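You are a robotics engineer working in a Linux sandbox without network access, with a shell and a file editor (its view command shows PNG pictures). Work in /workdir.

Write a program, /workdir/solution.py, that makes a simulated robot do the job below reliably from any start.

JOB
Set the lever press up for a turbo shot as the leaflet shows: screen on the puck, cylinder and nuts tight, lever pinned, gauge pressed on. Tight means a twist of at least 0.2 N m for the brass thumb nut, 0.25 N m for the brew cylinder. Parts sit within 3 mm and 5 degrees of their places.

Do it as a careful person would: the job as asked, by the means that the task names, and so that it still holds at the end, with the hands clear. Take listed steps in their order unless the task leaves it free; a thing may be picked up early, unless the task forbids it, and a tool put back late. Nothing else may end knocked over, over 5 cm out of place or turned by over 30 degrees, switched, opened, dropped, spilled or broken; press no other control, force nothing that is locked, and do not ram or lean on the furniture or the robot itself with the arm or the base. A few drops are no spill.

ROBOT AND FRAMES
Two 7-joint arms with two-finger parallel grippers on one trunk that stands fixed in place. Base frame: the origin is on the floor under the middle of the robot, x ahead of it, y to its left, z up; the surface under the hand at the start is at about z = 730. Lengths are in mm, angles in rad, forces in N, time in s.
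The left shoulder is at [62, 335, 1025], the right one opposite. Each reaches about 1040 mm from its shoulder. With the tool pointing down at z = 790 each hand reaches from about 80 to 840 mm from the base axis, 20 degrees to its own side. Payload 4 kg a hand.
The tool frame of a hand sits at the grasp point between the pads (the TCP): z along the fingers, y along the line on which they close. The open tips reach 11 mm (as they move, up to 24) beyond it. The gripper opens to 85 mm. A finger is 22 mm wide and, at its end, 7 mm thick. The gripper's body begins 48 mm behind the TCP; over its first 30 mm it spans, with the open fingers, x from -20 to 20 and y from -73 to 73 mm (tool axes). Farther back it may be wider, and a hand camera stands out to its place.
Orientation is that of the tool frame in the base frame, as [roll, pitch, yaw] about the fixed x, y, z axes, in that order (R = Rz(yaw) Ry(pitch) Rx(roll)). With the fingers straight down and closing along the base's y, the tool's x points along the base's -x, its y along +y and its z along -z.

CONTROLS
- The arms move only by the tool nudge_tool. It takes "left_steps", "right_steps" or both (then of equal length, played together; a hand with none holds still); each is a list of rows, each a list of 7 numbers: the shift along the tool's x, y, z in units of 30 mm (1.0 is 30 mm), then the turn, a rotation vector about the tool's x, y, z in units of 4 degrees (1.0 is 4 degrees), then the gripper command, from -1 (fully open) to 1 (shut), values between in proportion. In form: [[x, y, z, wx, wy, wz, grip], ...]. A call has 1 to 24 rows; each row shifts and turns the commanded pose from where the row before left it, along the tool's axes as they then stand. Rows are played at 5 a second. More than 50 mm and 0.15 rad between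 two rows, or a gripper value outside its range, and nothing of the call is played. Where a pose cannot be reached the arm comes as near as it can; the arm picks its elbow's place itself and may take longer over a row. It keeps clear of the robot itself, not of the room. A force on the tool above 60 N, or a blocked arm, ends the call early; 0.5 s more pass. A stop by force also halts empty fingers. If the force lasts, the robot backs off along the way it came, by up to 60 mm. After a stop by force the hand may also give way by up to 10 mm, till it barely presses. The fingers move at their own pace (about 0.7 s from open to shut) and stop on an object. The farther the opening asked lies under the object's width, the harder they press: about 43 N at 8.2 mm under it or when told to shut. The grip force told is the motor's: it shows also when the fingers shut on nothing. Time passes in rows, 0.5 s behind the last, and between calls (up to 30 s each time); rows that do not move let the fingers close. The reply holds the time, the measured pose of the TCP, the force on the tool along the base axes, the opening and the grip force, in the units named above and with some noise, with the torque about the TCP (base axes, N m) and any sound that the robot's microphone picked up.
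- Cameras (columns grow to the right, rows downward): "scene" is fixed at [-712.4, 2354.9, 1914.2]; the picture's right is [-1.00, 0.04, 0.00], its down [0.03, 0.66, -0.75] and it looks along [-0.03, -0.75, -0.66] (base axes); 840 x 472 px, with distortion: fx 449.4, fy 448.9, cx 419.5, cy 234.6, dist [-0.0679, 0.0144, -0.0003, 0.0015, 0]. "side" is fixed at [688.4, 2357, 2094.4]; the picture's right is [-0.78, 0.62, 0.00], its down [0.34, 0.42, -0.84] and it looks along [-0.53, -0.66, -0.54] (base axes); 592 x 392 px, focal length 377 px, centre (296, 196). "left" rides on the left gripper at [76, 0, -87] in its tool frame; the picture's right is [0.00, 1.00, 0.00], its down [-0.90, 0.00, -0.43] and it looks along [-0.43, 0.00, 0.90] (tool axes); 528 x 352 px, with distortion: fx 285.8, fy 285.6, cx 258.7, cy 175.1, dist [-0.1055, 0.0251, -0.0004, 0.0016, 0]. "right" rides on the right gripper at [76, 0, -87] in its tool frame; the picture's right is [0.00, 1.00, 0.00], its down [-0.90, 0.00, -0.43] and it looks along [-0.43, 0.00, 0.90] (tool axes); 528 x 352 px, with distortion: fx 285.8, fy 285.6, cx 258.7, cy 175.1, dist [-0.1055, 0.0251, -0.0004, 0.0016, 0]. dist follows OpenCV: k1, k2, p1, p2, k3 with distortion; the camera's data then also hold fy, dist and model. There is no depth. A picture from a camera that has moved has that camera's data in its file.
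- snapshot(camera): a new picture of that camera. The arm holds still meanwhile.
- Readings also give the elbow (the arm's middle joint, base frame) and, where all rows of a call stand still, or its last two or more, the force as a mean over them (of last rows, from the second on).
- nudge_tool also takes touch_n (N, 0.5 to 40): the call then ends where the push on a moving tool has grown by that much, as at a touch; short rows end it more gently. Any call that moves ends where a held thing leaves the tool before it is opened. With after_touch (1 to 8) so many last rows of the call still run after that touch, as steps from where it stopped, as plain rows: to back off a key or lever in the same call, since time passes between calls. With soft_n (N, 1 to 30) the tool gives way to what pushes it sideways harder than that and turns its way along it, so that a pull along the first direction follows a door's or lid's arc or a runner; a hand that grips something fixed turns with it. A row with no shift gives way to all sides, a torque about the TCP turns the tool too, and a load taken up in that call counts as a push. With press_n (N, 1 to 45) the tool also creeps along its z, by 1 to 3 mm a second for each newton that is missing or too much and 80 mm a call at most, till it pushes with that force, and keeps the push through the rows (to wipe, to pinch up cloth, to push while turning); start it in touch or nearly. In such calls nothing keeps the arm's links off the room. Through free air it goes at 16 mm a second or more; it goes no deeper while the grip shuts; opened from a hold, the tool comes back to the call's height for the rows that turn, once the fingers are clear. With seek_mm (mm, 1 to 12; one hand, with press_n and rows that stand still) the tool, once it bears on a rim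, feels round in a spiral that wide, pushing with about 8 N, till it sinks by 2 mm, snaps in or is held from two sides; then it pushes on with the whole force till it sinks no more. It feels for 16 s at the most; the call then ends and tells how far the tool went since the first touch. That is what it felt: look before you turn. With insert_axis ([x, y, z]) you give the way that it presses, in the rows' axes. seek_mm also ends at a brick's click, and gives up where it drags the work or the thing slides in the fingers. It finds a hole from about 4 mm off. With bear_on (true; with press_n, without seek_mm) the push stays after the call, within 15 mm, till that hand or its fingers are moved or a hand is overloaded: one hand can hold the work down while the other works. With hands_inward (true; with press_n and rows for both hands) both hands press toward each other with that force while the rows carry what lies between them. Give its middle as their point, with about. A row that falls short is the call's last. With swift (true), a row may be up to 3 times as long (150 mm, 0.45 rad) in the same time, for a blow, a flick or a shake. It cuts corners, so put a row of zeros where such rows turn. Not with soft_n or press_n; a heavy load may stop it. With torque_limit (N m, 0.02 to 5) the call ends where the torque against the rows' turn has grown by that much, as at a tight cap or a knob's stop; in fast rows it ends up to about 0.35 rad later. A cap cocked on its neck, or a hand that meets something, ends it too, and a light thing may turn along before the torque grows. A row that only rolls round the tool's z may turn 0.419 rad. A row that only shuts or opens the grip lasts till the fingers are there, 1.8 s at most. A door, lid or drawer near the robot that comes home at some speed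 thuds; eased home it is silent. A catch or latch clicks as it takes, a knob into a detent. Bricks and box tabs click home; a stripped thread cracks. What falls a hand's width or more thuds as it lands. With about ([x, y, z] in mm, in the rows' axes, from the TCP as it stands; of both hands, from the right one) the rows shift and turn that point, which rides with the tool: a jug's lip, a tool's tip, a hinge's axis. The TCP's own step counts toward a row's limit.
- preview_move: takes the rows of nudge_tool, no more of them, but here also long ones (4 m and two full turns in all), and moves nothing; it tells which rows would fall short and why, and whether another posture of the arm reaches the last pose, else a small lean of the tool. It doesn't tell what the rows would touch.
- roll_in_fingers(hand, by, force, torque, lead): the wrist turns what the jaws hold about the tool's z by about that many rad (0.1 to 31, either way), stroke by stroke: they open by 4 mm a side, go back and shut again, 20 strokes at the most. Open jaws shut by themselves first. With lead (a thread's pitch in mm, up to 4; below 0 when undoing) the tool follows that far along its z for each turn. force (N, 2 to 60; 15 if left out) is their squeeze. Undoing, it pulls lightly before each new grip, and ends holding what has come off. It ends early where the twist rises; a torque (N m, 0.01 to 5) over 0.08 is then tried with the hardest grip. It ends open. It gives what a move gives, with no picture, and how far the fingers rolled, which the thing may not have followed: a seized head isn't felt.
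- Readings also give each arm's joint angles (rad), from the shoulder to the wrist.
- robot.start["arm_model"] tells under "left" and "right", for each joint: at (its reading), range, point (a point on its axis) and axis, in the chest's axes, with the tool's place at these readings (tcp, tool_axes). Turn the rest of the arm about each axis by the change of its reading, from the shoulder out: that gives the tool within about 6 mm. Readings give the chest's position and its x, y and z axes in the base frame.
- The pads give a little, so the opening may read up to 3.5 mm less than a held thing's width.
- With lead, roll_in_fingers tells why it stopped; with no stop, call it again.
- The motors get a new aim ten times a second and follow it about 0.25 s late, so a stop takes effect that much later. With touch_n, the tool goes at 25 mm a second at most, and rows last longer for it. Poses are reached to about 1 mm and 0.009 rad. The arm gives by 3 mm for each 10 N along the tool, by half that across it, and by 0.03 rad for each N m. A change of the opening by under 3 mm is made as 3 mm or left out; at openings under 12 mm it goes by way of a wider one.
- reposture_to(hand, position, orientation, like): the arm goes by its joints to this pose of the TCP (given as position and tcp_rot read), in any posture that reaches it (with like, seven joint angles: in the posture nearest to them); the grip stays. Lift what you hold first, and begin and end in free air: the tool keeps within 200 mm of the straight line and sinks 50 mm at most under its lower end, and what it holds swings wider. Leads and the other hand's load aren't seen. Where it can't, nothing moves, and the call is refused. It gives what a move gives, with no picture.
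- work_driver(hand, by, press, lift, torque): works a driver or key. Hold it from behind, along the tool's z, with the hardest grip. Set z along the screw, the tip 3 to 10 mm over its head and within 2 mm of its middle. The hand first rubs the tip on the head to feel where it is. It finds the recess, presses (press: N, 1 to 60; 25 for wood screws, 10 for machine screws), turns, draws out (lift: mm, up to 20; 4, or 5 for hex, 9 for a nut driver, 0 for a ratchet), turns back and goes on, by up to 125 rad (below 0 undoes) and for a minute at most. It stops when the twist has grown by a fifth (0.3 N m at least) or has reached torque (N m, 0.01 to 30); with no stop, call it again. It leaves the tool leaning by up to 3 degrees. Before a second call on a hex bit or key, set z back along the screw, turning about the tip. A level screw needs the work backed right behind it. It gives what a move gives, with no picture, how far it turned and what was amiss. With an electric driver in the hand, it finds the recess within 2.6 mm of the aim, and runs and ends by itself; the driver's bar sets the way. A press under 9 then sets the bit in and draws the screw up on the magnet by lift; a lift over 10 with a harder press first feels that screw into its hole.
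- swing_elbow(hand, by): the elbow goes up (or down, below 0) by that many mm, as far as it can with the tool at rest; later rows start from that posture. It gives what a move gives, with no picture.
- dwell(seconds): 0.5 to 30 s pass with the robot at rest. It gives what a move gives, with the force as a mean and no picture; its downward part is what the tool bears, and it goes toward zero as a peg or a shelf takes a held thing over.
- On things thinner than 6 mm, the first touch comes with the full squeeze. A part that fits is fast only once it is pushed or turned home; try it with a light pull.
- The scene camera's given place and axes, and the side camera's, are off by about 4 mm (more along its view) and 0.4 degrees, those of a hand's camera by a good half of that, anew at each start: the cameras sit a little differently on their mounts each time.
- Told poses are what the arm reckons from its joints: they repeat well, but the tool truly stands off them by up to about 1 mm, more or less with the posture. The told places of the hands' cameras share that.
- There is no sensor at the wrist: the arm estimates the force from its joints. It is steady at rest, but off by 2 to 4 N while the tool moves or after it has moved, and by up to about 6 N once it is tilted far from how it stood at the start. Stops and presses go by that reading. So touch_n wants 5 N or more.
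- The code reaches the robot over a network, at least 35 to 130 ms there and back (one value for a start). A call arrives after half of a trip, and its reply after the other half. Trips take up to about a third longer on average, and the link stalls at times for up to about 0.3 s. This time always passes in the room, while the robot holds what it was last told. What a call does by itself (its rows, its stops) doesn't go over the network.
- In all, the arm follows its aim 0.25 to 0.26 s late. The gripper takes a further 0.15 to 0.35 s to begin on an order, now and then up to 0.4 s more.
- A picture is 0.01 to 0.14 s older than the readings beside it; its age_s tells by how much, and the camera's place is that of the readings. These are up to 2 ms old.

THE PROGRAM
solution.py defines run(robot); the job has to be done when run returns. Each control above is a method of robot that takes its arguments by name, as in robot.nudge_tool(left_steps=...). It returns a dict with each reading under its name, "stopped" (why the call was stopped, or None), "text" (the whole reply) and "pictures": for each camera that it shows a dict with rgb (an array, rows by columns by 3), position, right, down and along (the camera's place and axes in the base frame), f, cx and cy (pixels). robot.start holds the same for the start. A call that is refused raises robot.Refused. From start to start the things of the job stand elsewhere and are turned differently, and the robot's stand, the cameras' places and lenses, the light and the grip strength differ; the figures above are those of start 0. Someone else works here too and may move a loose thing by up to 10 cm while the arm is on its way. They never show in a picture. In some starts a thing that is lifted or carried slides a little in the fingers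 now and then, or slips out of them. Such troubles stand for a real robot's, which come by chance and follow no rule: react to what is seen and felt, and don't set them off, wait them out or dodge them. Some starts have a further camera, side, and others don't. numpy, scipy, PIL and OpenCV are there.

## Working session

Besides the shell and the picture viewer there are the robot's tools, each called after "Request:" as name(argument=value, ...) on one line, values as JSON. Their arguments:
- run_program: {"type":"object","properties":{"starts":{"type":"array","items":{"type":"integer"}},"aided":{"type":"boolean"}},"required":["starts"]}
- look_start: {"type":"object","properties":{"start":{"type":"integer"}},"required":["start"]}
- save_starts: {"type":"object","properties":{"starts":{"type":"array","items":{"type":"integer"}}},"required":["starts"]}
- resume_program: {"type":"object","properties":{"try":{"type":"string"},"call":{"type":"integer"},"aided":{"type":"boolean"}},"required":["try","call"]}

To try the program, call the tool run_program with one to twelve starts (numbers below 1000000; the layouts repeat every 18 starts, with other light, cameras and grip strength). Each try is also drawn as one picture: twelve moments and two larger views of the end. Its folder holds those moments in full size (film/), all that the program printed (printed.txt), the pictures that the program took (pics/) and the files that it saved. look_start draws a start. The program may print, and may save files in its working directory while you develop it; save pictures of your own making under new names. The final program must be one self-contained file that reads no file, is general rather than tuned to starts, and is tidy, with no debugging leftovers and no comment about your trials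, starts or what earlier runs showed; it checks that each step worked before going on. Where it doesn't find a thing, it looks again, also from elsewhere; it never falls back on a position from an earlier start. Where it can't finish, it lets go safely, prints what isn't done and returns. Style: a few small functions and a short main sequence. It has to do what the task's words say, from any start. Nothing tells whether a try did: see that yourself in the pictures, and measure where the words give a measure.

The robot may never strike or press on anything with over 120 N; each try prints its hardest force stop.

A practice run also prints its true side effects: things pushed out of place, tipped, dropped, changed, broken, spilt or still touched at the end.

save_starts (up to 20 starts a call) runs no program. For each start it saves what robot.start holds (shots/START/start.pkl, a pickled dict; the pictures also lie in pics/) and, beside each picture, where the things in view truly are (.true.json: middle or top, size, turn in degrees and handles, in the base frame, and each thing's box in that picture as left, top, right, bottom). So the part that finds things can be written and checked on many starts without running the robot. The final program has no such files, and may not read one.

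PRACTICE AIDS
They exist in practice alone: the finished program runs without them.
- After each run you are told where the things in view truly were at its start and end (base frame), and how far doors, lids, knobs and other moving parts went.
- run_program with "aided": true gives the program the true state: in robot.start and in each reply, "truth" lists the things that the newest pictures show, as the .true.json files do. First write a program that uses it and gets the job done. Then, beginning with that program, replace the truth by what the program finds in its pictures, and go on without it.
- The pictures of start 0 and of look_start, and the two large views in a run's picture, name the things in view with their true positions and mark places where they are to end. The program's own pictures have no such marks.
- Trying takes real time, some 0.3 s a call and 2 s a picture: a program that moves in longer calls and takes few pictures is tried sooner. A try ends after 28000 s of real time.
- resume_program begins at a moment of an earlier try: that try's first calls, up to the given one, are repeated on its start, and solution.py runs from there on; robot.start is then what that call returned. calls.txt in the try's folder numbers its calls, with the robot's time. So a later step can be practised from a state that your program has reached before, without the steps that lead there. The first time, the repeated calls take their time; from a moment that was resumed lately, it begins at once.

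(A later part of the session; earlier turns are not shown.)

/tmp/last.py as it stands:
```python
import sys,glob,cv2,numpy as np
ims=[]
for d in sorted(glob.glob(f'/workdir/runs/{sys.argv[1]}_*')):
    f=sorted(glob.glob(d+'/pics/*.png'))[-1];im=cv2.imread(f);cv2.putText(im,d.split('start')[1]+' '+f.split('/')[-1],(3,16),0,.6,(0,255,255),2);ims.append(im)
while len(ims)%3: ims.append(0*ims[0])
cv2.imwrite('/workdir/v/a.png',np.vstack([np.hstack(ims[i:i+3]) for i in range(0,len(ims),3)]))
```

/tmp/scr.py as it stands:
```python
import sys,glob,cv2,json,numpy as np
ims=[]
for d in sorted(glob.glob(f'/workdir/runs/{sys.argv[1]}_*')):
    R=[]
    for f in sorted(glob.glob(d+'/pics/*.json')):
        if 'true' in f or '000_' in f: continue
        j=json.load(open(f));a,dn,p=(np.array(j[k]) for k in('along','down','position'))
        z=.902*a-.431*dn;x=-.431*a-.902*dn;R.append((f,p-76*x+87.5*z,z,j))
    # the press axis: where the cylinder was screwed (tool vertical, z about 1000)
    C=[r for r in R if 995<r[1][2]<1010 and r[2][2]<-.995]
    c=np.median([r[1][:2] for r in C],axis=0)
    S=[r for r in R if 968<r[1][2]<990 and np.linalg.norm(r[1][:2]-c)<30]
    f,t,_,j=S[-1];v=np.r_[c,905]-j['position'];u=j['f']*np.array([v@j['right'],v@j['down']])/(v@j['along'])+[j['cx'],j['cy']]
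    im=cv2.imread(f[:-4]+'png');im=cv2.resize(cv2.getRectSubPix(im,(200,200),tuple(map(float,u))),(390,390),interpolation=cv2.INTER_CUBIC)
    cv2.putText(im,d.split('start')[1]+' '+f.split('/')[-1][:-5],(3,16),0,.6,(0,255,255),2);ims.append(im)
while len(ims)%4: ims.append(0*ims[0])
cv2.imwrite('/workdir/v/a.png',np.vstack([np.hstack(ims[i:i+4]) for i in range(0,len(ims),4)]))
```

Request:
run_program(starts=[217,219,221,222,225,227,229,230,232])

```text
start 217: the program ran to its end; ended at 1216 s after 545 calls; force stops 0; side effects: none; picture: runs/059_start217/film.png
truly, at the start (base frame, mm): press base middle [462.0, 5.0, 822.0], turned -90.0 degrees; slim scale middle [365.0, 190.0, 747.0], turned -90.0 degrees; shot glass middle [314.0, 276.0, 771.0], turned 57.0 degrees; walnut pillar middle [565.0, 380.0, 795.0], turned -90.0 degrees; walnut pillar middle [565.0, 318.0, 795.0], turned -90.0 degrees; red press bridge middle [475.0, 285.0, 805.0], turned -90.0 degrees; press portafilter middle [388.0, -170.0, 762.0], turned -90.0 degrees; tamped basket middle [345.0, -265.0, 752.0], turned -90.0 degrees; small puck screen middle [345.0, -357.0, 753.0], turned -90.0 degrees; press piston middle [352.0, -439.0, 777.0], turned 70.0 degrees; press lever middle [572.0, -209.0, 759.0], turned -90.0 degrees; hinge pin middle [295.0, 43.0, 748.0], turned -21.0 degrees; brass thumb nut middle [492.0, 432.0, 744.0], turned -145.0 degrees; brass thumb nut middle [585.0, 9.0, 747.0], turned -103.0 degrees; brew cylinder middle [503.0, -289.0, 768.0], turned -176.0 degrees; pressure gauge middle [548.0, -425.0, 746.0], turned -170.0 degrees
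truly, at the end (base frame, mm): press base middle [462.0, 4.0, 822.0], turned -90.0 degrees; slim scale middle [458.0, 3.0, 771.0], turned -90.0 degrees; shot glass middle [472.0, 6.0, 810.0], turned 45.0 degrees; walnut pillar middle [470.0, -96.0, 819.0], turned -135.0 degrees; walnut pillar middle [470.0, 104.0, 819.0], turned -76.0 degrees; red press bridge middle [470.0, 4.0, 931.0], turned -90.0 degrees; press portafilter middle [415.0, 3.0, 886.0], turned -89.0 degrees; tamped basket middle [470.0, 3.0, 898.0], turned -61.0 degrees; press piston middle [470.0, 3.0, 956.0], turned 173.0 degrees; press lever middle [470.0, -41.0, 979.0], turned -90.0 degrees; hinge pin middle [465.0, 58.0, 981.0], turned -89.0 degrees; brass thumb nut middle [470.0, -96.0, 893.0], turned 71.0 degrees; brass thumb nut middle [470.0, 104.0, 893.0], turned -88.0 degrees; brew cylinder middle [469.0, 3.0, 929.0], turned -139.0 degrees; pressure gauge middle [470.0, 3.0, 1002.0], turned -90.0 degrees; red towel middle [395.0, 600.0, 749.0], its own corners [[416.0, 622.0, 731.0], [459.0, 500.0, 732.0], [418.0, 493.0, 731.0], [295.0, 660.0, 731.0]], 32% lying open
Trouble: the bridge slipped out of the fingers.

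start 219: the program ran to its end; ended at 1378 s after 613 calls; force stops 0; side effects: none; picture: runs/059_start219/film.png
truly, at the start (base frame, mm): press base middle [462.0, -79.0, 822.0], turned -91.0 degrees; slim scale middle [303.0, 53.0, 747.0], turned -15.0 degrees; shot glass middle [328.0, 241.0, 771.0], turned 13.0 degrees; walnut pillar middle [569.0, 295.0, 795.0], turned -91.0 degrees; walnut pillar middle [569.0, 233.0, 795.0], turned -91.0 degrees; red press bridge middle [440.0, 212.0, 801.0], turned 83.0 degrees; press portafilter middle [386.0, -253.0, 762.0], turned -91.0 degrees; tamped basket middle [342.0, -348.0, 752.0], turned -91.0 degrees; small puck screen middle [341.0, -440.0, 753.0], turned -91.0 degrees; press piston middle [467.0, -451.0, 783.0], turned 105.0 degrees; press lever middle [641.0, -312.0, 742.0], turned -76.0 degrees; hinge pin middle [336.0, -74.0, 748.0], turned -52.0 degrees; brass thumb nut middle [541.0, 145.0, 747.0], turned 44.0 degrees; brass thumb nut middle [572.0, 67.0, 747.0], turned 118.0 degrees; brew cylinder middle [464.0, -353.0, 768.0], turned -99.0 degrees; pressure gauge middle [528.0, -490.0, 751.0], turned -4.0 degrees
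truly, at the end (base frame, mm): press base middle [462.0, -79.0, 822.0], turned -91.0 degrees; slim scale middle [457.0, -80.0, 771.0], turned -91.0 degrees; shot glass middle [469.0, -80.0, 810.0], turned -18.0 degrees; walnut pillar middle [467.0, -178.0, 819.0], turned -136.0 degrees; walnut pillar middle [472.0, 22.0, 819.0], turned -78.0 degrees; red press bridge middle [469.0, -78.0, 931.0], turned -91.0 degrees; press portafilter middle [415.0, -77.0, 886.0], turned -92.0 degrees; tamped basket middle [469.0, -79.0, 898.0], turned -48.0 degrees; press piston middle [469.0, -78.0, 956.0], turned 150.0 degrees; press lever middle [468.0, -123.0, 979.0], turned -92.0 degrees; hinge pin middle [466.0, -24.0, 981.0], turned -91.0 degrees; brass thumb nut middle [468.0, -179.0, 893.0], turned -5.0 degrees; brass thumb nut middle [471.0, 21.0, 893.0], turned 114.0 degrees; brew cylinder middle [469.0, -79.0, 929.0], turned -66.0 degrees; pressure gauge middle [469.0, -78.0, 1002.0], turned -90.0 degrees; red towel middle [395.0, 500.0, 749.0], its own corners [[416.0, 523.0, 731.0], [459.0, 400.0, 732.0], [418.0, 393.0, 731.0], [295.0, 560.0, 731.0]], 32% lying open
Trouble: the scale slipped out of the fingers.
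Trouble: the scale slipped out of the fingers.
Trouble: the cylinder slipped out of the fingers.

start 221: the program ran to its end; ended at 1794 s after 869 calls; force stops 0; side effects: none; picture: runs/059_start221/film.png
truly, at the start (base frame, mm): press base middle [504.0, -52.0, 822.0], turned -89.0 degrees; slim scale middle [404.0, 131.0, 747.0], turned -89.0 degrees; shot glass middle [366.0, 330.0, 771.0], turned -131.0 degrees; walnut pillar middle [601.0, 324.0, 795.0], turned -89.0 degrees; walnut pillar middle [602.0, 262.0, 795.0], turned -89.0 degrees; red press bridge middle [513.0, 228.0, 805.0], turned -89.0 degrees; press portafilter middle [432.0, -229.0, 762.0], turned -89.0 degrees; tamped basket middle [391.0, -324.0, 752.0], turned -89.0 degrees; small puck screen middle [392.0, -416.0, 753.0], turned -89.0 degrees; press piston middle [523.0, -458.0, 783.0], turned -131.0 degrees; press lever middle [617.0, -265.0, 759.0], turned -89.0 degrees; hinge pin middle [355.0, -72.0, 748.0], turned 148.0 degrees; brass thumb nut middle [654.0, 322.0, 744.0], turned 159.0 degrees; brass thumb nut middle [617.0, 94.0, 747.0], turned -101.0 degrees; brew cylinder middle [542.0, -334.0, 768.0], turned -46.0 degrees; pressure gauge middle [656.0, -447.0, 751.0], turned 52.0 degrees
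truly, at the end (base frame, mm): press base middle [504.0, -52.0, 822.0], turned -89.0 degrees; slim scale middle [499.0, -52.0, 771.0], turned -89.0 degrees; shot glass middle [511.0, -51.0, 810.0], turned -176.0 degrees; walnut pillar middle [513.0, -152.0, 819.0], turned -133.0 degrees; walnut pillar middle [511.0, 48.0, 819.0], turned -62.0 degrees; red press bridge middle [512.0, -52.0, 931.0], turned -89.0 degrees; press portafilter middle [458.0, -52.0, 886.0], turned -90.0 degrees; tamped basket middle [512.0, -53.0, 898.0], turned -45.0 degrees; press piston middle [512.0, -52.0, 956.0], turned -86.0 degrees; press lever middle [427.0, 140.0, 751.0], turned -119.0 degrees; hinge pin middle [599.0, 476.0, 738.0], turned 162.0 degrees; brass thumb nut middle [511.0, 48.0, 893.0], turned -144.0 degrees; brew cylinder middle [512.0, -52.0, 929.0], turned -9.0 degrees; pressure gauge middle [656.0, -447.0, 751.0], turned 52.0 degrees; red towel middle [445.0, 550.0, 749.0], its own corners [[466.0, 573.0, 731.0], [509.0, 450.0, 732.0], [468.0, 443.0, 731.0], [345.0, 610.0, 731.0]], 32% lying open; cream tray middle [710.0, 570.0, 745.0], turned 0.0 degrees
Trouble: the pin slipped out of the fingers.
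Trouble: the fingers missed the pin.
Trouble: the fingers missed the pin.
Trouble: the fingers missed the pin.
Trouble: the fingers missed the pin.
Trouble: the fingers missed the pin.
Trouble: the fingers missed the pin.
Trouble: the fingers missed the pin.
Trouble: the fingers missed the pin.
Trouble: the fingers missed the pin.
Trouble: the fingers missed the pin.
Trouble: the fingers missed the pin.
Not done: lever and pin, gauge, lever straight

start 222: the program ran to its end; ended at 1261 s after 585 calls; force stops 0; side effects: none; picture: runs/059_start222/film.png
truly, at the start (base frame, mm): press base middle [442.0, -2.0, 822.0], turned -88.0 degrees; slim scale middle [302.0, 142.0, 747.0], turned 175.0 degrees; shot glass middle [312.0, 374.0, 771.0], turned 129.0 degrees; walnut pillar middle [530.0, 377.0, 795.0], turned -88.0 degrees; walnut pillar middle [532.0, 315.0, 795.0], turned -88.0 degrees; red press bridge middle [444.0, 278.0, 805.0], turned -88.0 degrees; press portafilter middle [375.0, -180.0, 762.0], turned -88.0 degrees; tamped basket middle [326.0, -286.0, 752.0], turned -124.0 degrees; small puck screen middle [340.0, -368.0, 753.0], turned -88.0 degrees; press piston middle [481.0, -362.0, 783.0], turned 153.0 degrees; press lever middle [561.0, -211.0, 759.0], turned -88.0 degrees; hinge pin middle [602.0, 63.0, 738.0], turned 23.0 degrees; brass thumb nut middle [593.0, 219.0, 742.0], turned 10.0 degrees; brass thumb nut middle [555.0, 161.0, 747.0], turned -144.0 degrees; brew cylinder middle [467.0, -258.0, 768.0], turned -87.0 degrees; pressure gauge middle [585.0, -397.0, 751.0], turned -123.0 degrees
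truly, at the end (base frame, mm): press base middle [442.0, -2.0, 822.0], turned -88.0 degrees; slim scale middle [437.0, -2.0, 771.0], turned -88.0 degrees; shot glass middle [449.0, -2.0, 810.0], turned 72.0 degrees; walnut pillar middle [454.0, -102.0, 819.0], turned -131.0 degrees; walnut pillar middle [446.0, 98.0, 819.0], turned -71.0 degrees; red press bridge middle [450.0, -2.0, 931.0], turned -88.0 degrees; press portafilter middle [396.0, -4.0, 886.0], turned -88.0 degrees; tamped basket middle [450.0, -2.0, 898.0], turned -123.0 degrees; press piston middle [449.0, -2.0, 956.0], turned -159.0 degrees; press lever middle [451.0, -47.0, 979.0], turned -88.0 degrees; hinge pin middle [443.0, 52.0, 981.0], turned -88.0 degrees; brass thumb nut middle [446.0, 98.0, 893.0], turned -76.0 degrees; brass thumb nut middle [454.0, -102.0, 893.0], turned 178.0 degrees; brew cylinder middle [450.0, -2.0, 929.0], turned -68.0 degrees; pressure gauge middle [449.0, -2.0, 1002.0], turned -88.0 degrees; red towel middle [395.0, 600.0, 749.0], its own corners [[416.0, 623.0, 731.0], [459.0, 500.0, 732.0], [418.0, 493.0, 731.0], [295.0, 660.0, 731.0]], 32% lying open
Trouble: the bridge slipped out of the fingers.
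Trouble: the nut slipped out of the fingers.
Trouble: the cylinder slipped out of the fingers.
Trouble: there is no room to grip the pin.

start 225: the program ran to its end; ended at 1173 s after 538 calls; force stops 0; side effects: none; picture: runs/059_start225/film.png
truly, at the start (base frame, mm): press base middle [545.0, 57.0, 822.0], turned -88.0 degrees; slim scale middle [414.0, 235.0, 747.0], turned -65.0 degrees; shot glass middle [448.0, 363.0, 771.0], turned 149.0 degrees; walnut pillar middle [635.0, 436.0, 795.0], turned -88.0 degrees; walnut pillar middle [637.0, 374.0, 795.0], turned -88.0 degrees; red press bridge middle [549.0, 338.0, 805.0], turned -88.0 degrees; press portafilter middle [478.0, -120.0, 762.0], turned -88.0 degrees; tamped basket middle [414.0, -231.0, 752.0], turned 172.0 degrees; small puck screen middle [441.0, -308.0, 753.0], turned -88.0 degrees; press piston middle [520.0, -347.0, 783.0], turned 172.0 degrees; press lever middle [712.0, -122.0, 741.0], turned -88.0 degrees; hinge pin middle [443.0, 137.0, 748.0], turned 33.0 degrees; brass thumb nut middle [450.0, 439.0, 747.0], turned 80.0 degrees; brass thumb nut middle [382.0, 141.0, 747.0], turned -115.0 degrees; brew cylinder middle [538.0, -215.0, 768.0], turned -88.0 degrees; pressure gauge middle [661.0, -370.0, 742.0], turned 86.0 degrees
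truly, at the end (base frame, mm): press base middle [546.0, 58.0, 822.0], turned -88.0 degrees; slim scale middle [541.0, 57.0, 771.0], turned -88.0 degrees; shot glass middle [553.0, 59.0, 810.0], turned 137.0 degrees; walnut pillar middle [556.0, -42.0, 819.0], turned -146.0 degrees; walnut pillar middle [550.0, 158.0, 819.0], turned -146.0 degrees; red press bridge middle [554.0, 59.0, 931.0], turned -88.0 degrees; press portafilter middle [501.0, 58.0, 886.0], turned -89.0 degrees; tamped basket middle [555.0, 59.0, 898.0], turned -155.0 degrees; press piston middle [554.0, 59.0, 956.0], turned -157.0 degrees; press lever middle [555.0, 14.0, 979.0], turned -88.0 degrees; hinge pin middle [548.0, 113.0, 981.0], turned -89.0 degrees; brass thumb nut middle [557.0, -42.0, 893.0], turned 4.0 degrees; brass thumb nut middle [550.0, 158.0, 893.0], turned -161.0 degrees; brew cylinder middle [555.0, 59.0, 929.0], turned -66.0 degrees; pressure gauge middle [554.0, 59.0, 1002.0], turned -88.0 degrees; red towel middle [495.0, 650.0, 749.0], its own corners [[516.0, 673.0, 731.0], [559.0, 550.0, 732.0], [518.0, 543.0, 731.0], [395.0, 710.0, 731.0]], 32% lying open
Trouble: there is no room to grip the lever.

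start 227: the program ran to its end; ended at 1209 s after 546 calls; force stops 0; side effects: none; picture: runs/059_start227/film.png
truly, at the start (base frame, mm): press base middle [462.0, 5.0, 822.0], turned -90.0 degrees; slim scale middle [365.0, 190.0, 747.0], turned -90.0 degrees; shot glass middle [344.0, 384.0, 771.0], turned 66.0 degrees; walnut pillar middle [565.0, 380.0, 795.0], turned -90.0 degrees; walnut pillar middle [565.0, 318.0, 795.0], turned -90.0 degrees; red press bridge middle [475.0, 285.0, 805.0], turned -90.0 degrees; press portafilter middle [388.0, -170.0, 762.0], turned -90.0 degrees; tamped basket middle [316.0, -270.0, 752.0], turned 19.0 degrees; small puck screen middle [345.0, -357.0, 753.0], turned -90.0 degrees; press piston middle [482.0, -409.0, 783.0], turned 76.0 degrees; press lever middle [572.0, -209.0, 759.0], turned -90.0 degrees; hinge pin middle [600.0, 42.0, 748.0], turned -132.0 degrees; brass thumb nut middle [617.0, 401.0, 744.0], turned 38.0 degrees; brass thumb nut middle [340.0, 97.0, 747.0], turned -113.0 degrees; brew cylinder middle [497.0, -271.0, 768.0], turned -134.0 degrees; pressure gauge middle [595.0, -361.0, 751.0], turned 89.0 degrees
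truly, at the end (base frame, mm): press base middle [462.0, 6.0, 822.0], turned -90.0 degrees; slim scale middle [458.0, 7.0, 771.0], turned -90.0 degrees; shot glass middle [471.0, 8.0, 810.0], turned 6.0 degrees; walnut pillar middle [469.0, -94.0, 819.0], turned -136.0 degrees; walnut pillar middle [471.0, 106.0, 819.0], turned -75.0 degrees; red press bridge middle [470.0, 6.0, 931.0], turned -91.0 degrees; press portafilter middle [416.0, 7.0, 886.0], turned -92.0 degrees; tamped basket middle [470.0, 6.0, 898.0], turned 18.0 degrees; small puck screen middle [470.0, 6.0, 905.0], turned -47.0 degrees; press piston middle [469.0, 5.0, 956.0], turned 135.0 degrees; press lever middle [469.0, -39.0, 979.0], turned -91.0 degrees; hinge pin middle [466.0, 60.0, 981.0], turned -92.0 degrees; brass thumb nut middle [470.0, -94.0, 893.0], turned 42.0 degrees; brass thumb nut middle [471.0, 106.0, 893.0], turned -132.0 degrees; brew cylinder middle [470.0, 5.0, 929.0], turned -114.0 degrees; pressure gauge middle [469.0, 5.0, 1002.0], turned -91.0 degrees
Trouble: there is no room to grip the pin.

start 229: the program ran to its end; ended at 1374 s after 637 calls; force stops 0; side effects: none; picture: runs/059_start229/film.png
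truly, at the start (base frame, mm): press base middle [412.0, 105.0, 822.0], turned -90.0 degrees; slim scale middle [315.0, 290.0, 747.0], turned -90.0 degrees; shot glass middle [283.0, 405.0, 771.0], turned 134.0 degrees; walnut pillar middle [515.0, 480.0, 795.0], turned -90.0 degrees; walnut pillar middle [515.0, 418.0, 795.0], turned -90.0 degrees; red press bridge middle [425.0, 385.0, 805.0], turned -90.0 degrees; press portafilter middle [338.0, -70.0, 762.0], turned -90.0 degrees; tamped basket middle [295.0, -165.0, 752.0], turned -90.0 degrees; small puck screen middle [295.0, -257.0, 753.0], turned -90.0 degrees; press piston middle [427.0, -288.0, 783.0], turned -140.0 degrees; press lever middle [576.0, -53.0, 751.0], turned -178.0 degrees; hinge pin middle [295.0, 193.0, 748.0], turned -85.0 degrees; brass thumb nut middle [347.0, 506.0, 747.0], turned 165.0 degrees; brass thumb nut middle [225.0, 249.0, 742.0], turned -78.0 degrees; brew cylinder middle [458.0, -167.0, 768.0], turned 9.0 degrees; pressure gauge middle [557.0, -178.0, 751.0], turned 139.0 degrees
truly, at the end (base frame, mm): press base middle [412.0, 106.0, 822.0], turned -90.0 degrees; slim scale middle [407.0, 107.0, 771.0], turned -90.0 degrees; shot glass middle [419.0, 106.0, 810.0], turned 89.0 degrees; walnut pillar middle [420.0, 6.0, 819.0], turned -151.0 degrees; walnut pillar middle [420.0, 205.0, 819.0], turned -150.0 degrees; red press bridge middle [420.0, 106.0, 931.0], turned -90.0 degrees; press portafilter middle [366.0, 107.0, 886.0], turned -91.0 degrees; tamped basket middle [420.0, 105.0, 898.0], turned -77.0 degrees; press piston middle [420.0, 106.0, 956.0], turned -95.0 degrees; press lever middle [419.0, 61.0, 979.0], turned -91.0 degrees; hinge pin middle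 [416.0, 161.0, 981.0], turned 89.0 degrees; brass thumb nut middle [420.0, 206.0, 893.0], turned 112.0 degrees; brass thumb nut middle [420.0, 6.0, 893.0], turned 96.0 degrees; brew cylinder middle [420.0, 106.0, 929.0], turned 29.0 degrees; pressure gauge middle [420.0, 106.0, 1002.0], turned -91.0 degrees; red towel middle [345.0, 700.0, 749.0], its own corners [[366.0, 722.0, 731.0], [409.0, 600.0, 732.0], [368.0, 593.0, 731.0], [245.0, 760.0, 731.0]], 32% lying open
Trouble: the fingers missed the nut.
Trouble: the piston is not as it was thought to lie.
Trouble: the pin slipped out of the fingers.

start 230: the program ran to its end; ended at 1386 s after 610 calls; force stops 0; side effects: none; picture: runs/059_start230/film.png
truly, at the start (base frame, mm): press base middle [520.0, -91.0, 822.0], turned -91.0 degrees; slim scale middle [395.0, 0.0, 747.0], turned -160.0 degrees; shot glass middle [443.0, 206.0, 771.0], turned -57.0 degrees; walnut pillar middle [632.0, 281.0, 795.0], turned -91.0 degrees; walnut pillar middle [631.0, 219.0, 795.0], turned -91.0 degrees; red press bridge middle [540.0, 188.0, 805.0], turned -91.0 degrees; press portafilter middle [442.0, -265.0, 762.0], turned -91.0 degrees; tamped basket middle [369.0, -355.0, 752.0], turned -79.0 degrees; small puck screen middle [395.0, -451.0, 753.0], turned -91.0 degrees; press piston middle [497.0, -504.0, 783.0], turned 143.0 degrees; press lever middle [695.0, -373.0, 747.0], turned 176.0 degrees; hinge pin middle [698.0, -143.0, 738.0], turned -176.0 degrees; brass thumb nut middle [557.0, 336.0, 743.0], turned 143.0 degrees; brass thumb nut middle [630.0, 42.0, 747.0], turned -30.0 degrees; brew cylinder middle [497.0, -363.0, 768.0], turned -91.0 degrees; pressure gauge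 middle [596.0, -493.0, 751.0], turned -174.0 degrees
truly, at the end (base frame, mm): press base middle [520.0, -92.0, 822.0], turned -91.0 degrees; slim scale middle [515.0, -92.0, 771.0], turned -91.0 degrees; shot glass middle [527.0, -92.0, 810.0], turned -78.0 degrees; walnut pillar middle [525.0, -192.0, 819.0], turned -137.0 degrees; walnut pillar middle [530.0, 7.0, 819.0], turned -79.0 degrees; red press bridge middle [527.0, -92.0, 931.0], turned -91.0 degrees; press portafilter middle [473.0, -91.0, 886.0], turned -92.0 degrees; press piston middle [527.0, -93.0, 956.0], turned -173.0 degrees; press lever middle [526.0, -137.0, 979.0], turned -92.0 degrees; hinge pin middle [524.0, -38.0, 981.0], turned 88.0 degrees; brass thumb nut middle [525.0, -192.0, 893.0], turned 92.0 degrees; brass thumb nut middle [530.0, 8.0, 893.0], turned -75.0 degrees; brew cylinder middle [527.0, -93.0, 929.0], turned -74.0 degrees; pressure gauge middle [527.0, -93.0, 1002.0], turned -93.0 degrees; red towel middle [445.0, 500.0, 749.0], its own corners [[466.0, 523.0, 731.0], [509.0, 400.0, 732.0], [468.0, 393.0, 731.0], [345.0, 560.0, 731.0]], 32% lying open
Trouble: the glass is not as it was thought to lie.
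Trouble: the cylinder slipped out of the fingers.
Trouble: the cylinder slipped out of the fingers.

start 232: the program ran to its end; ended at 1127 s after 508 calls; force stops 0; side effects: none; picture: runs/059_start232/film.png
truly, at the start (base frame, mm): press base middle [600.0, 2.0, 822.0], turned -91.0 degrees; slim scale middle [447.0, 107.0, 747.0], turned 17.0 degrees; shot glass middle [450.0, 293.0, 771.0], turned 179.0 degrees; walnut pillar middle [708.0, 376.0, 795.0], turned -91.0 degrees; walnut pillar middle [707.0, 314.0, 795.0], turned -91.0 degrees; red press bridge middle [617.0, 282.0, 805.0], turned -91.0 degrees; press portafilter middle [524.0, -172.0, 762.0], turned -91.0 degrees; tamped basket middle [480.0, -267.0, 752.0], turned -91.0 degrees; small puck screen middle [479.0, -358.0, 753.0], turned -91.0 degrees; press piston middle [570.0, -412.0, 783.0], turned 99.0 degrees; press lever middle [733.0, -235.0, 751.0], turned 156.0 degrees; hinge pin middle [433.0, -65.0, 748.0], turned 47.0 degrees; brass thumb nut middle [511.0, 401.0, 747.0], turned -176.0 degrees; brass thumb nut middle [500.0, -28.0, 747.0], turned 10.0 degrees; brew cylinder middle [580.0, -270.0, 768.0], turned -91.0 degrees; pressure gauge middle [665.0, -326.0, 751.0], turned 27.0 degrees
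truly, at the end (base frame, mm): press base middle [601.0, 2.0, 822.0], turned -91.0 degrees; slim scale middle [597.0, 3.0, 771.0], turned -91.0 degrees; shot glass middle [610.0, 3.0, 810.0], turned 149.0 degrees; walnut pillar middle [608.0, -98.0, 819.0], turned -122.0 degrees; walnut pillar middle [611.0, 101.0, 819.0], turned -62.0 degrees; red press bridge middle [610.0, 2.0, 931.0], turned -91.0 degrees; press portafilter middle [556.0, 3.0, 886.0], turned -91.0 degrees; small puck screen middle [610.0, 2.0, 905.0], turned -46.0 degrees; press piston middle [610.0, 2.0, 956.0], turned 157.0 degrees; press lever middle [608.0, -43.0, 979.0], turned -91.0 degrees; hinge pin middle [605.0, 56.0, 981.0], turned 89.0 degrees; brass thumb nut middle [608.0, -98.0, 893.0], turned -131.0 degrees; brass thumb nut middle [611.0, 102.0, 893.0], turned 81.0 degrees; brew cylinder middle [610.0, 2.0, 929.0], turned -56.0 degrees; pressure gauge middle [610.0, 1.0, 1002.0], turned -91.0 degrees; red towel middle [545.0, 600.0, 749.0], its own corners [[566.0, 622.0, 731.0], [609.0, 500.0, 732.0], [568.0, 493.0, 731.0], [445.0, 660.0, 731.0]], 32% lying open
```

```bash
cd /workdir; ls runs/059_start221/pics/*.png | xargs -n1 basename | tail -110 | tr '\n' ' '; python3 /tmp/last.py 059; cp v/a.png v/last.png; python3 /tmp/scr.py 059; cp v/a.png v/scr.png
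```

```text
602_left.png 604_left.png 612_left.png 614_left.png 616_left.png 620_left.png 622_left.png 624_left.png 629_left.png 631_left.png 639_left.png 641_left.png 643_left.png 645_left.png 647_left.png 649_left.png 653_right.png 655_right.png 657_right.png 659_right.png 661_right.png 664_right.png 668_left.png 670_left.png 672_left.png 676_left.png 678_left.png 686_left.png 688_left.png 690_left.png 693_left.png 695_left.png 698_left.png 703_left.png 705_left.png 713_left.png 715_left.png 717_left.png 719_left.png 721_left.png 723_left.png 727_right.png 729_right.png 731_right.png 733_right.png 735_right.png 737_right.png 742_left.png 744_left.png 746_left.png 750_left.png 752_left.png 760_left.png 762_left.png 764_left.png 767_left.png 769_left.png 771_left.png 776_left.png 779_left.png 787_left.png 789_left.png 791_left.png 793_left.png 795_left.png 797_left.png 801_right.png 803_right.png 805_right.png 807_right.png 809_right.png 811_right.png 815_left.png 817_left.png 819_left.png 823_left.png 826_left.png 834_left.png 836_left.png 838_left.png 841_left.png 843_left.png 845_left.png 850_left.png 852_left.png 860_left.png 862_left.png 864_left.png 866_left.png 868_left.png 870_left.png 874_right.png 877_right.png 879_right.png 881_right.png 883_right.png 885_right.png 889_left.png 891_left.png 893_left.png 897_left.png 899_left.png 907_left.png 909_left.png 911_left.png 914_left.png 916_left.png 918_left.png 924_left.png 926_left.png 
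```

View /workdir/v/last.png

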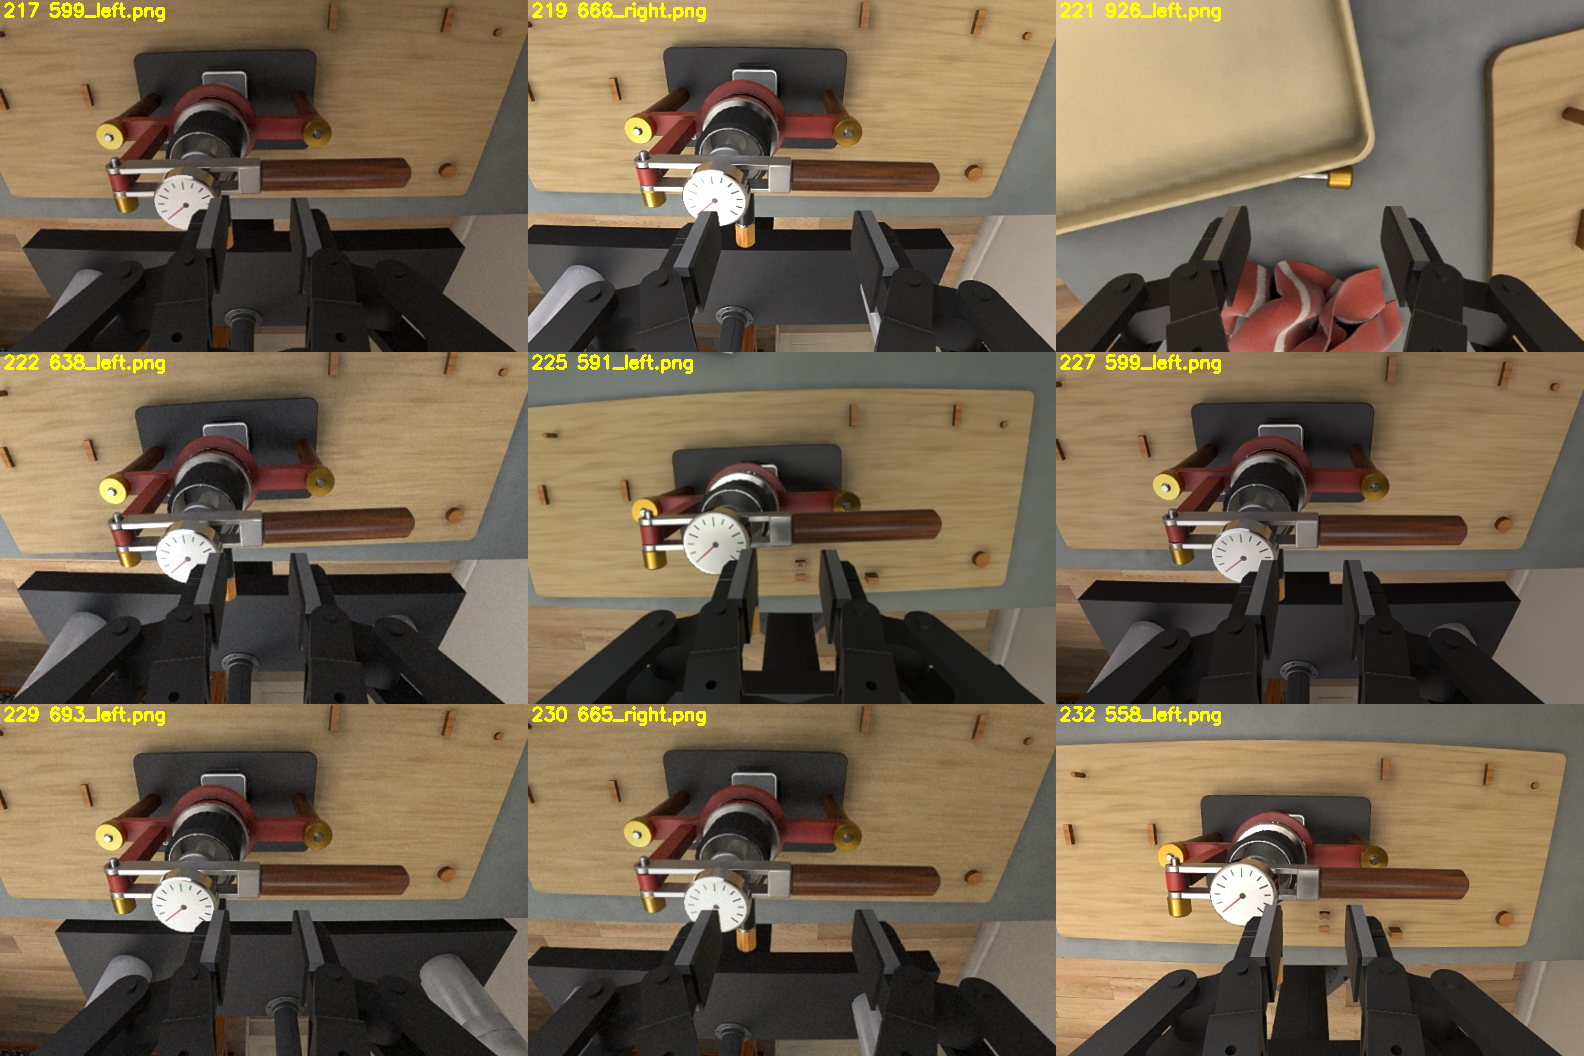

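View /workdir/v/scr.png

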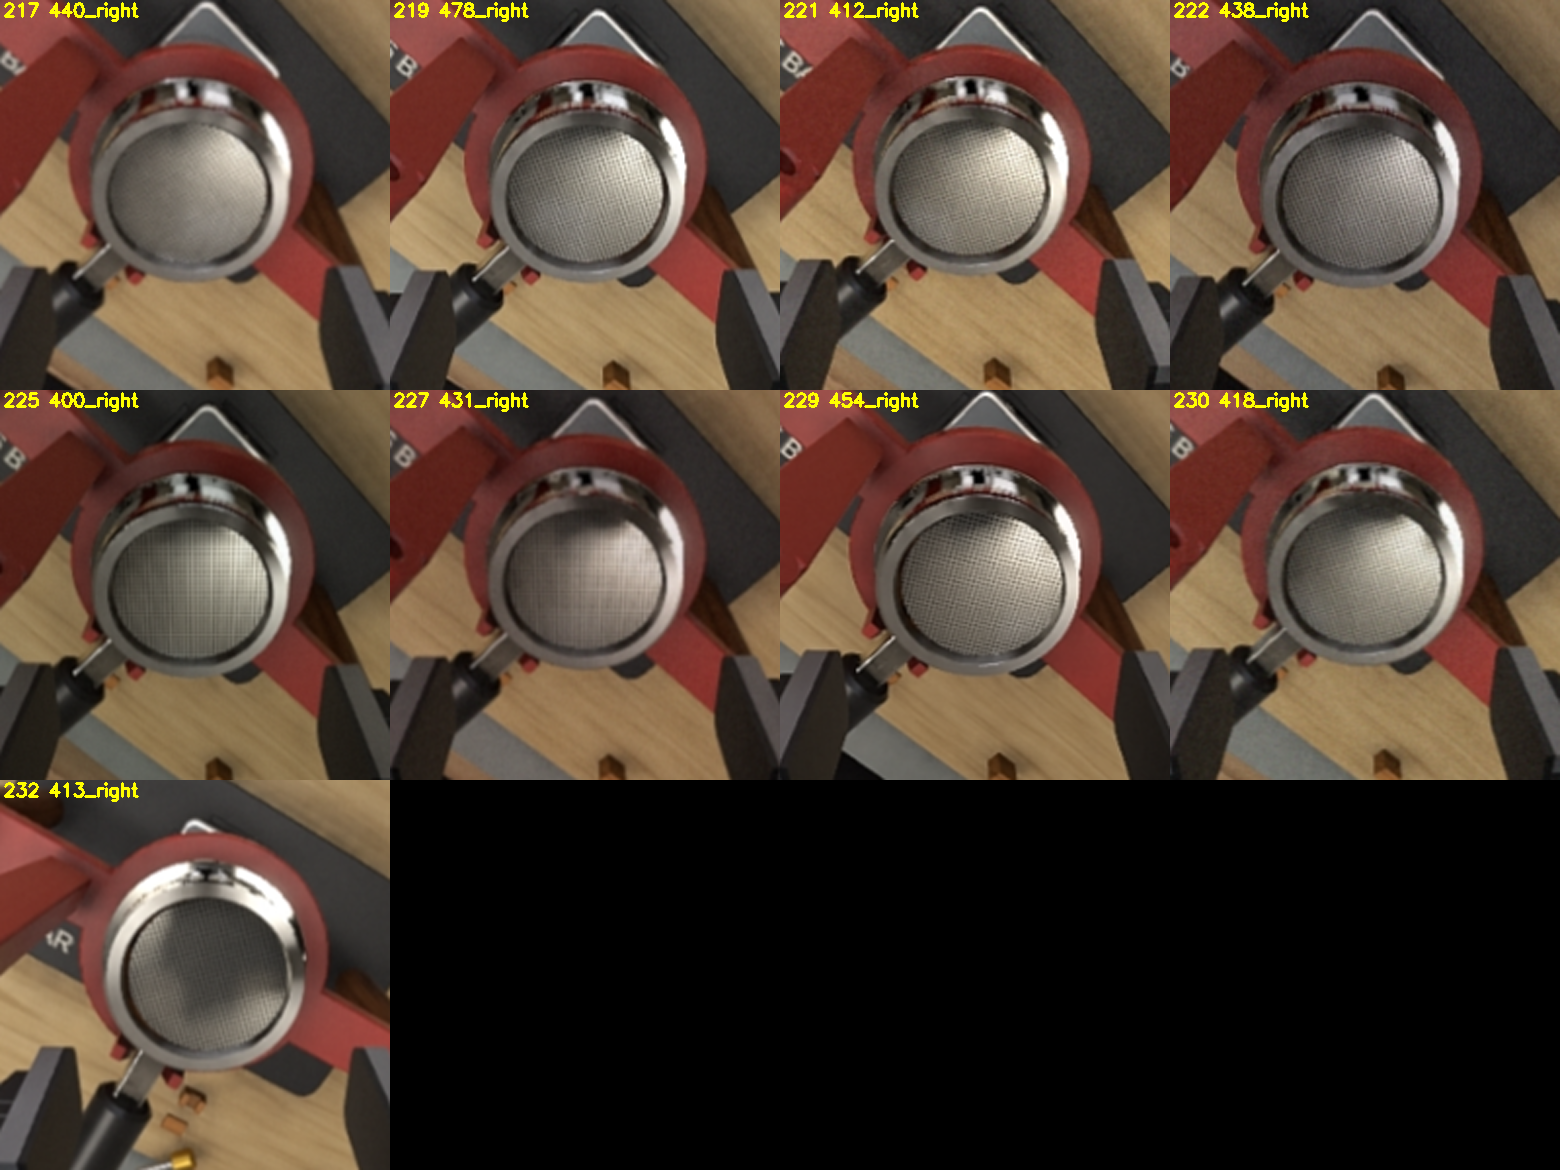

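```bash
cd /workdir; cmp solution.py runs/059_start232/solution.py && echo "same as the tested file"; grep -n "open(\|pickle\|imread\|imwrite\|truth\|TODO\|debug" solution.py; grep -n "print(" solution.py; grep -n "^\s*#" solution.py; cat runs/058_start216/printed.txt
```

```text
same as the tested file
2092:            print(f"{type(trouble).__name__}: {trouble}.")
2121:            print("Not done:", ", ".join(name for name, *_ in STEPS[index:]))
17:# ---------------------------------------------------------------- poses (4 x 4, mm)
86:# ---------------------------------------------------------------- solids
231:# ---------------------------------------------------------------- the parts
232:# Every part's frame has x to the right, y to the back and z up, as it sits in the finished press.
369:# ---------------------------------------------------------------- the arms
570:# ---------------------------------------------------------------- moving among the parts
713:# ---------------------------------------------------------------- choosing a hand and a grasp
890:# ---------------------------------------------------------------- pictures
1025:# ---------------------------------------------------------------- fitting the shapes to pictures
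1107:# ---------------------------------------------------------------- searching for the parts
1317:# ---------------------------------------------------------------- looking around
1500:# ---------------------------------------------------------------- taking and putting
1690:# ---------------------------------------------------------------- screwing
1762:# ---------------------------------------------------------------- lever and pin, with both hands
1841:# ---------------------------------------------------------------- the job
```

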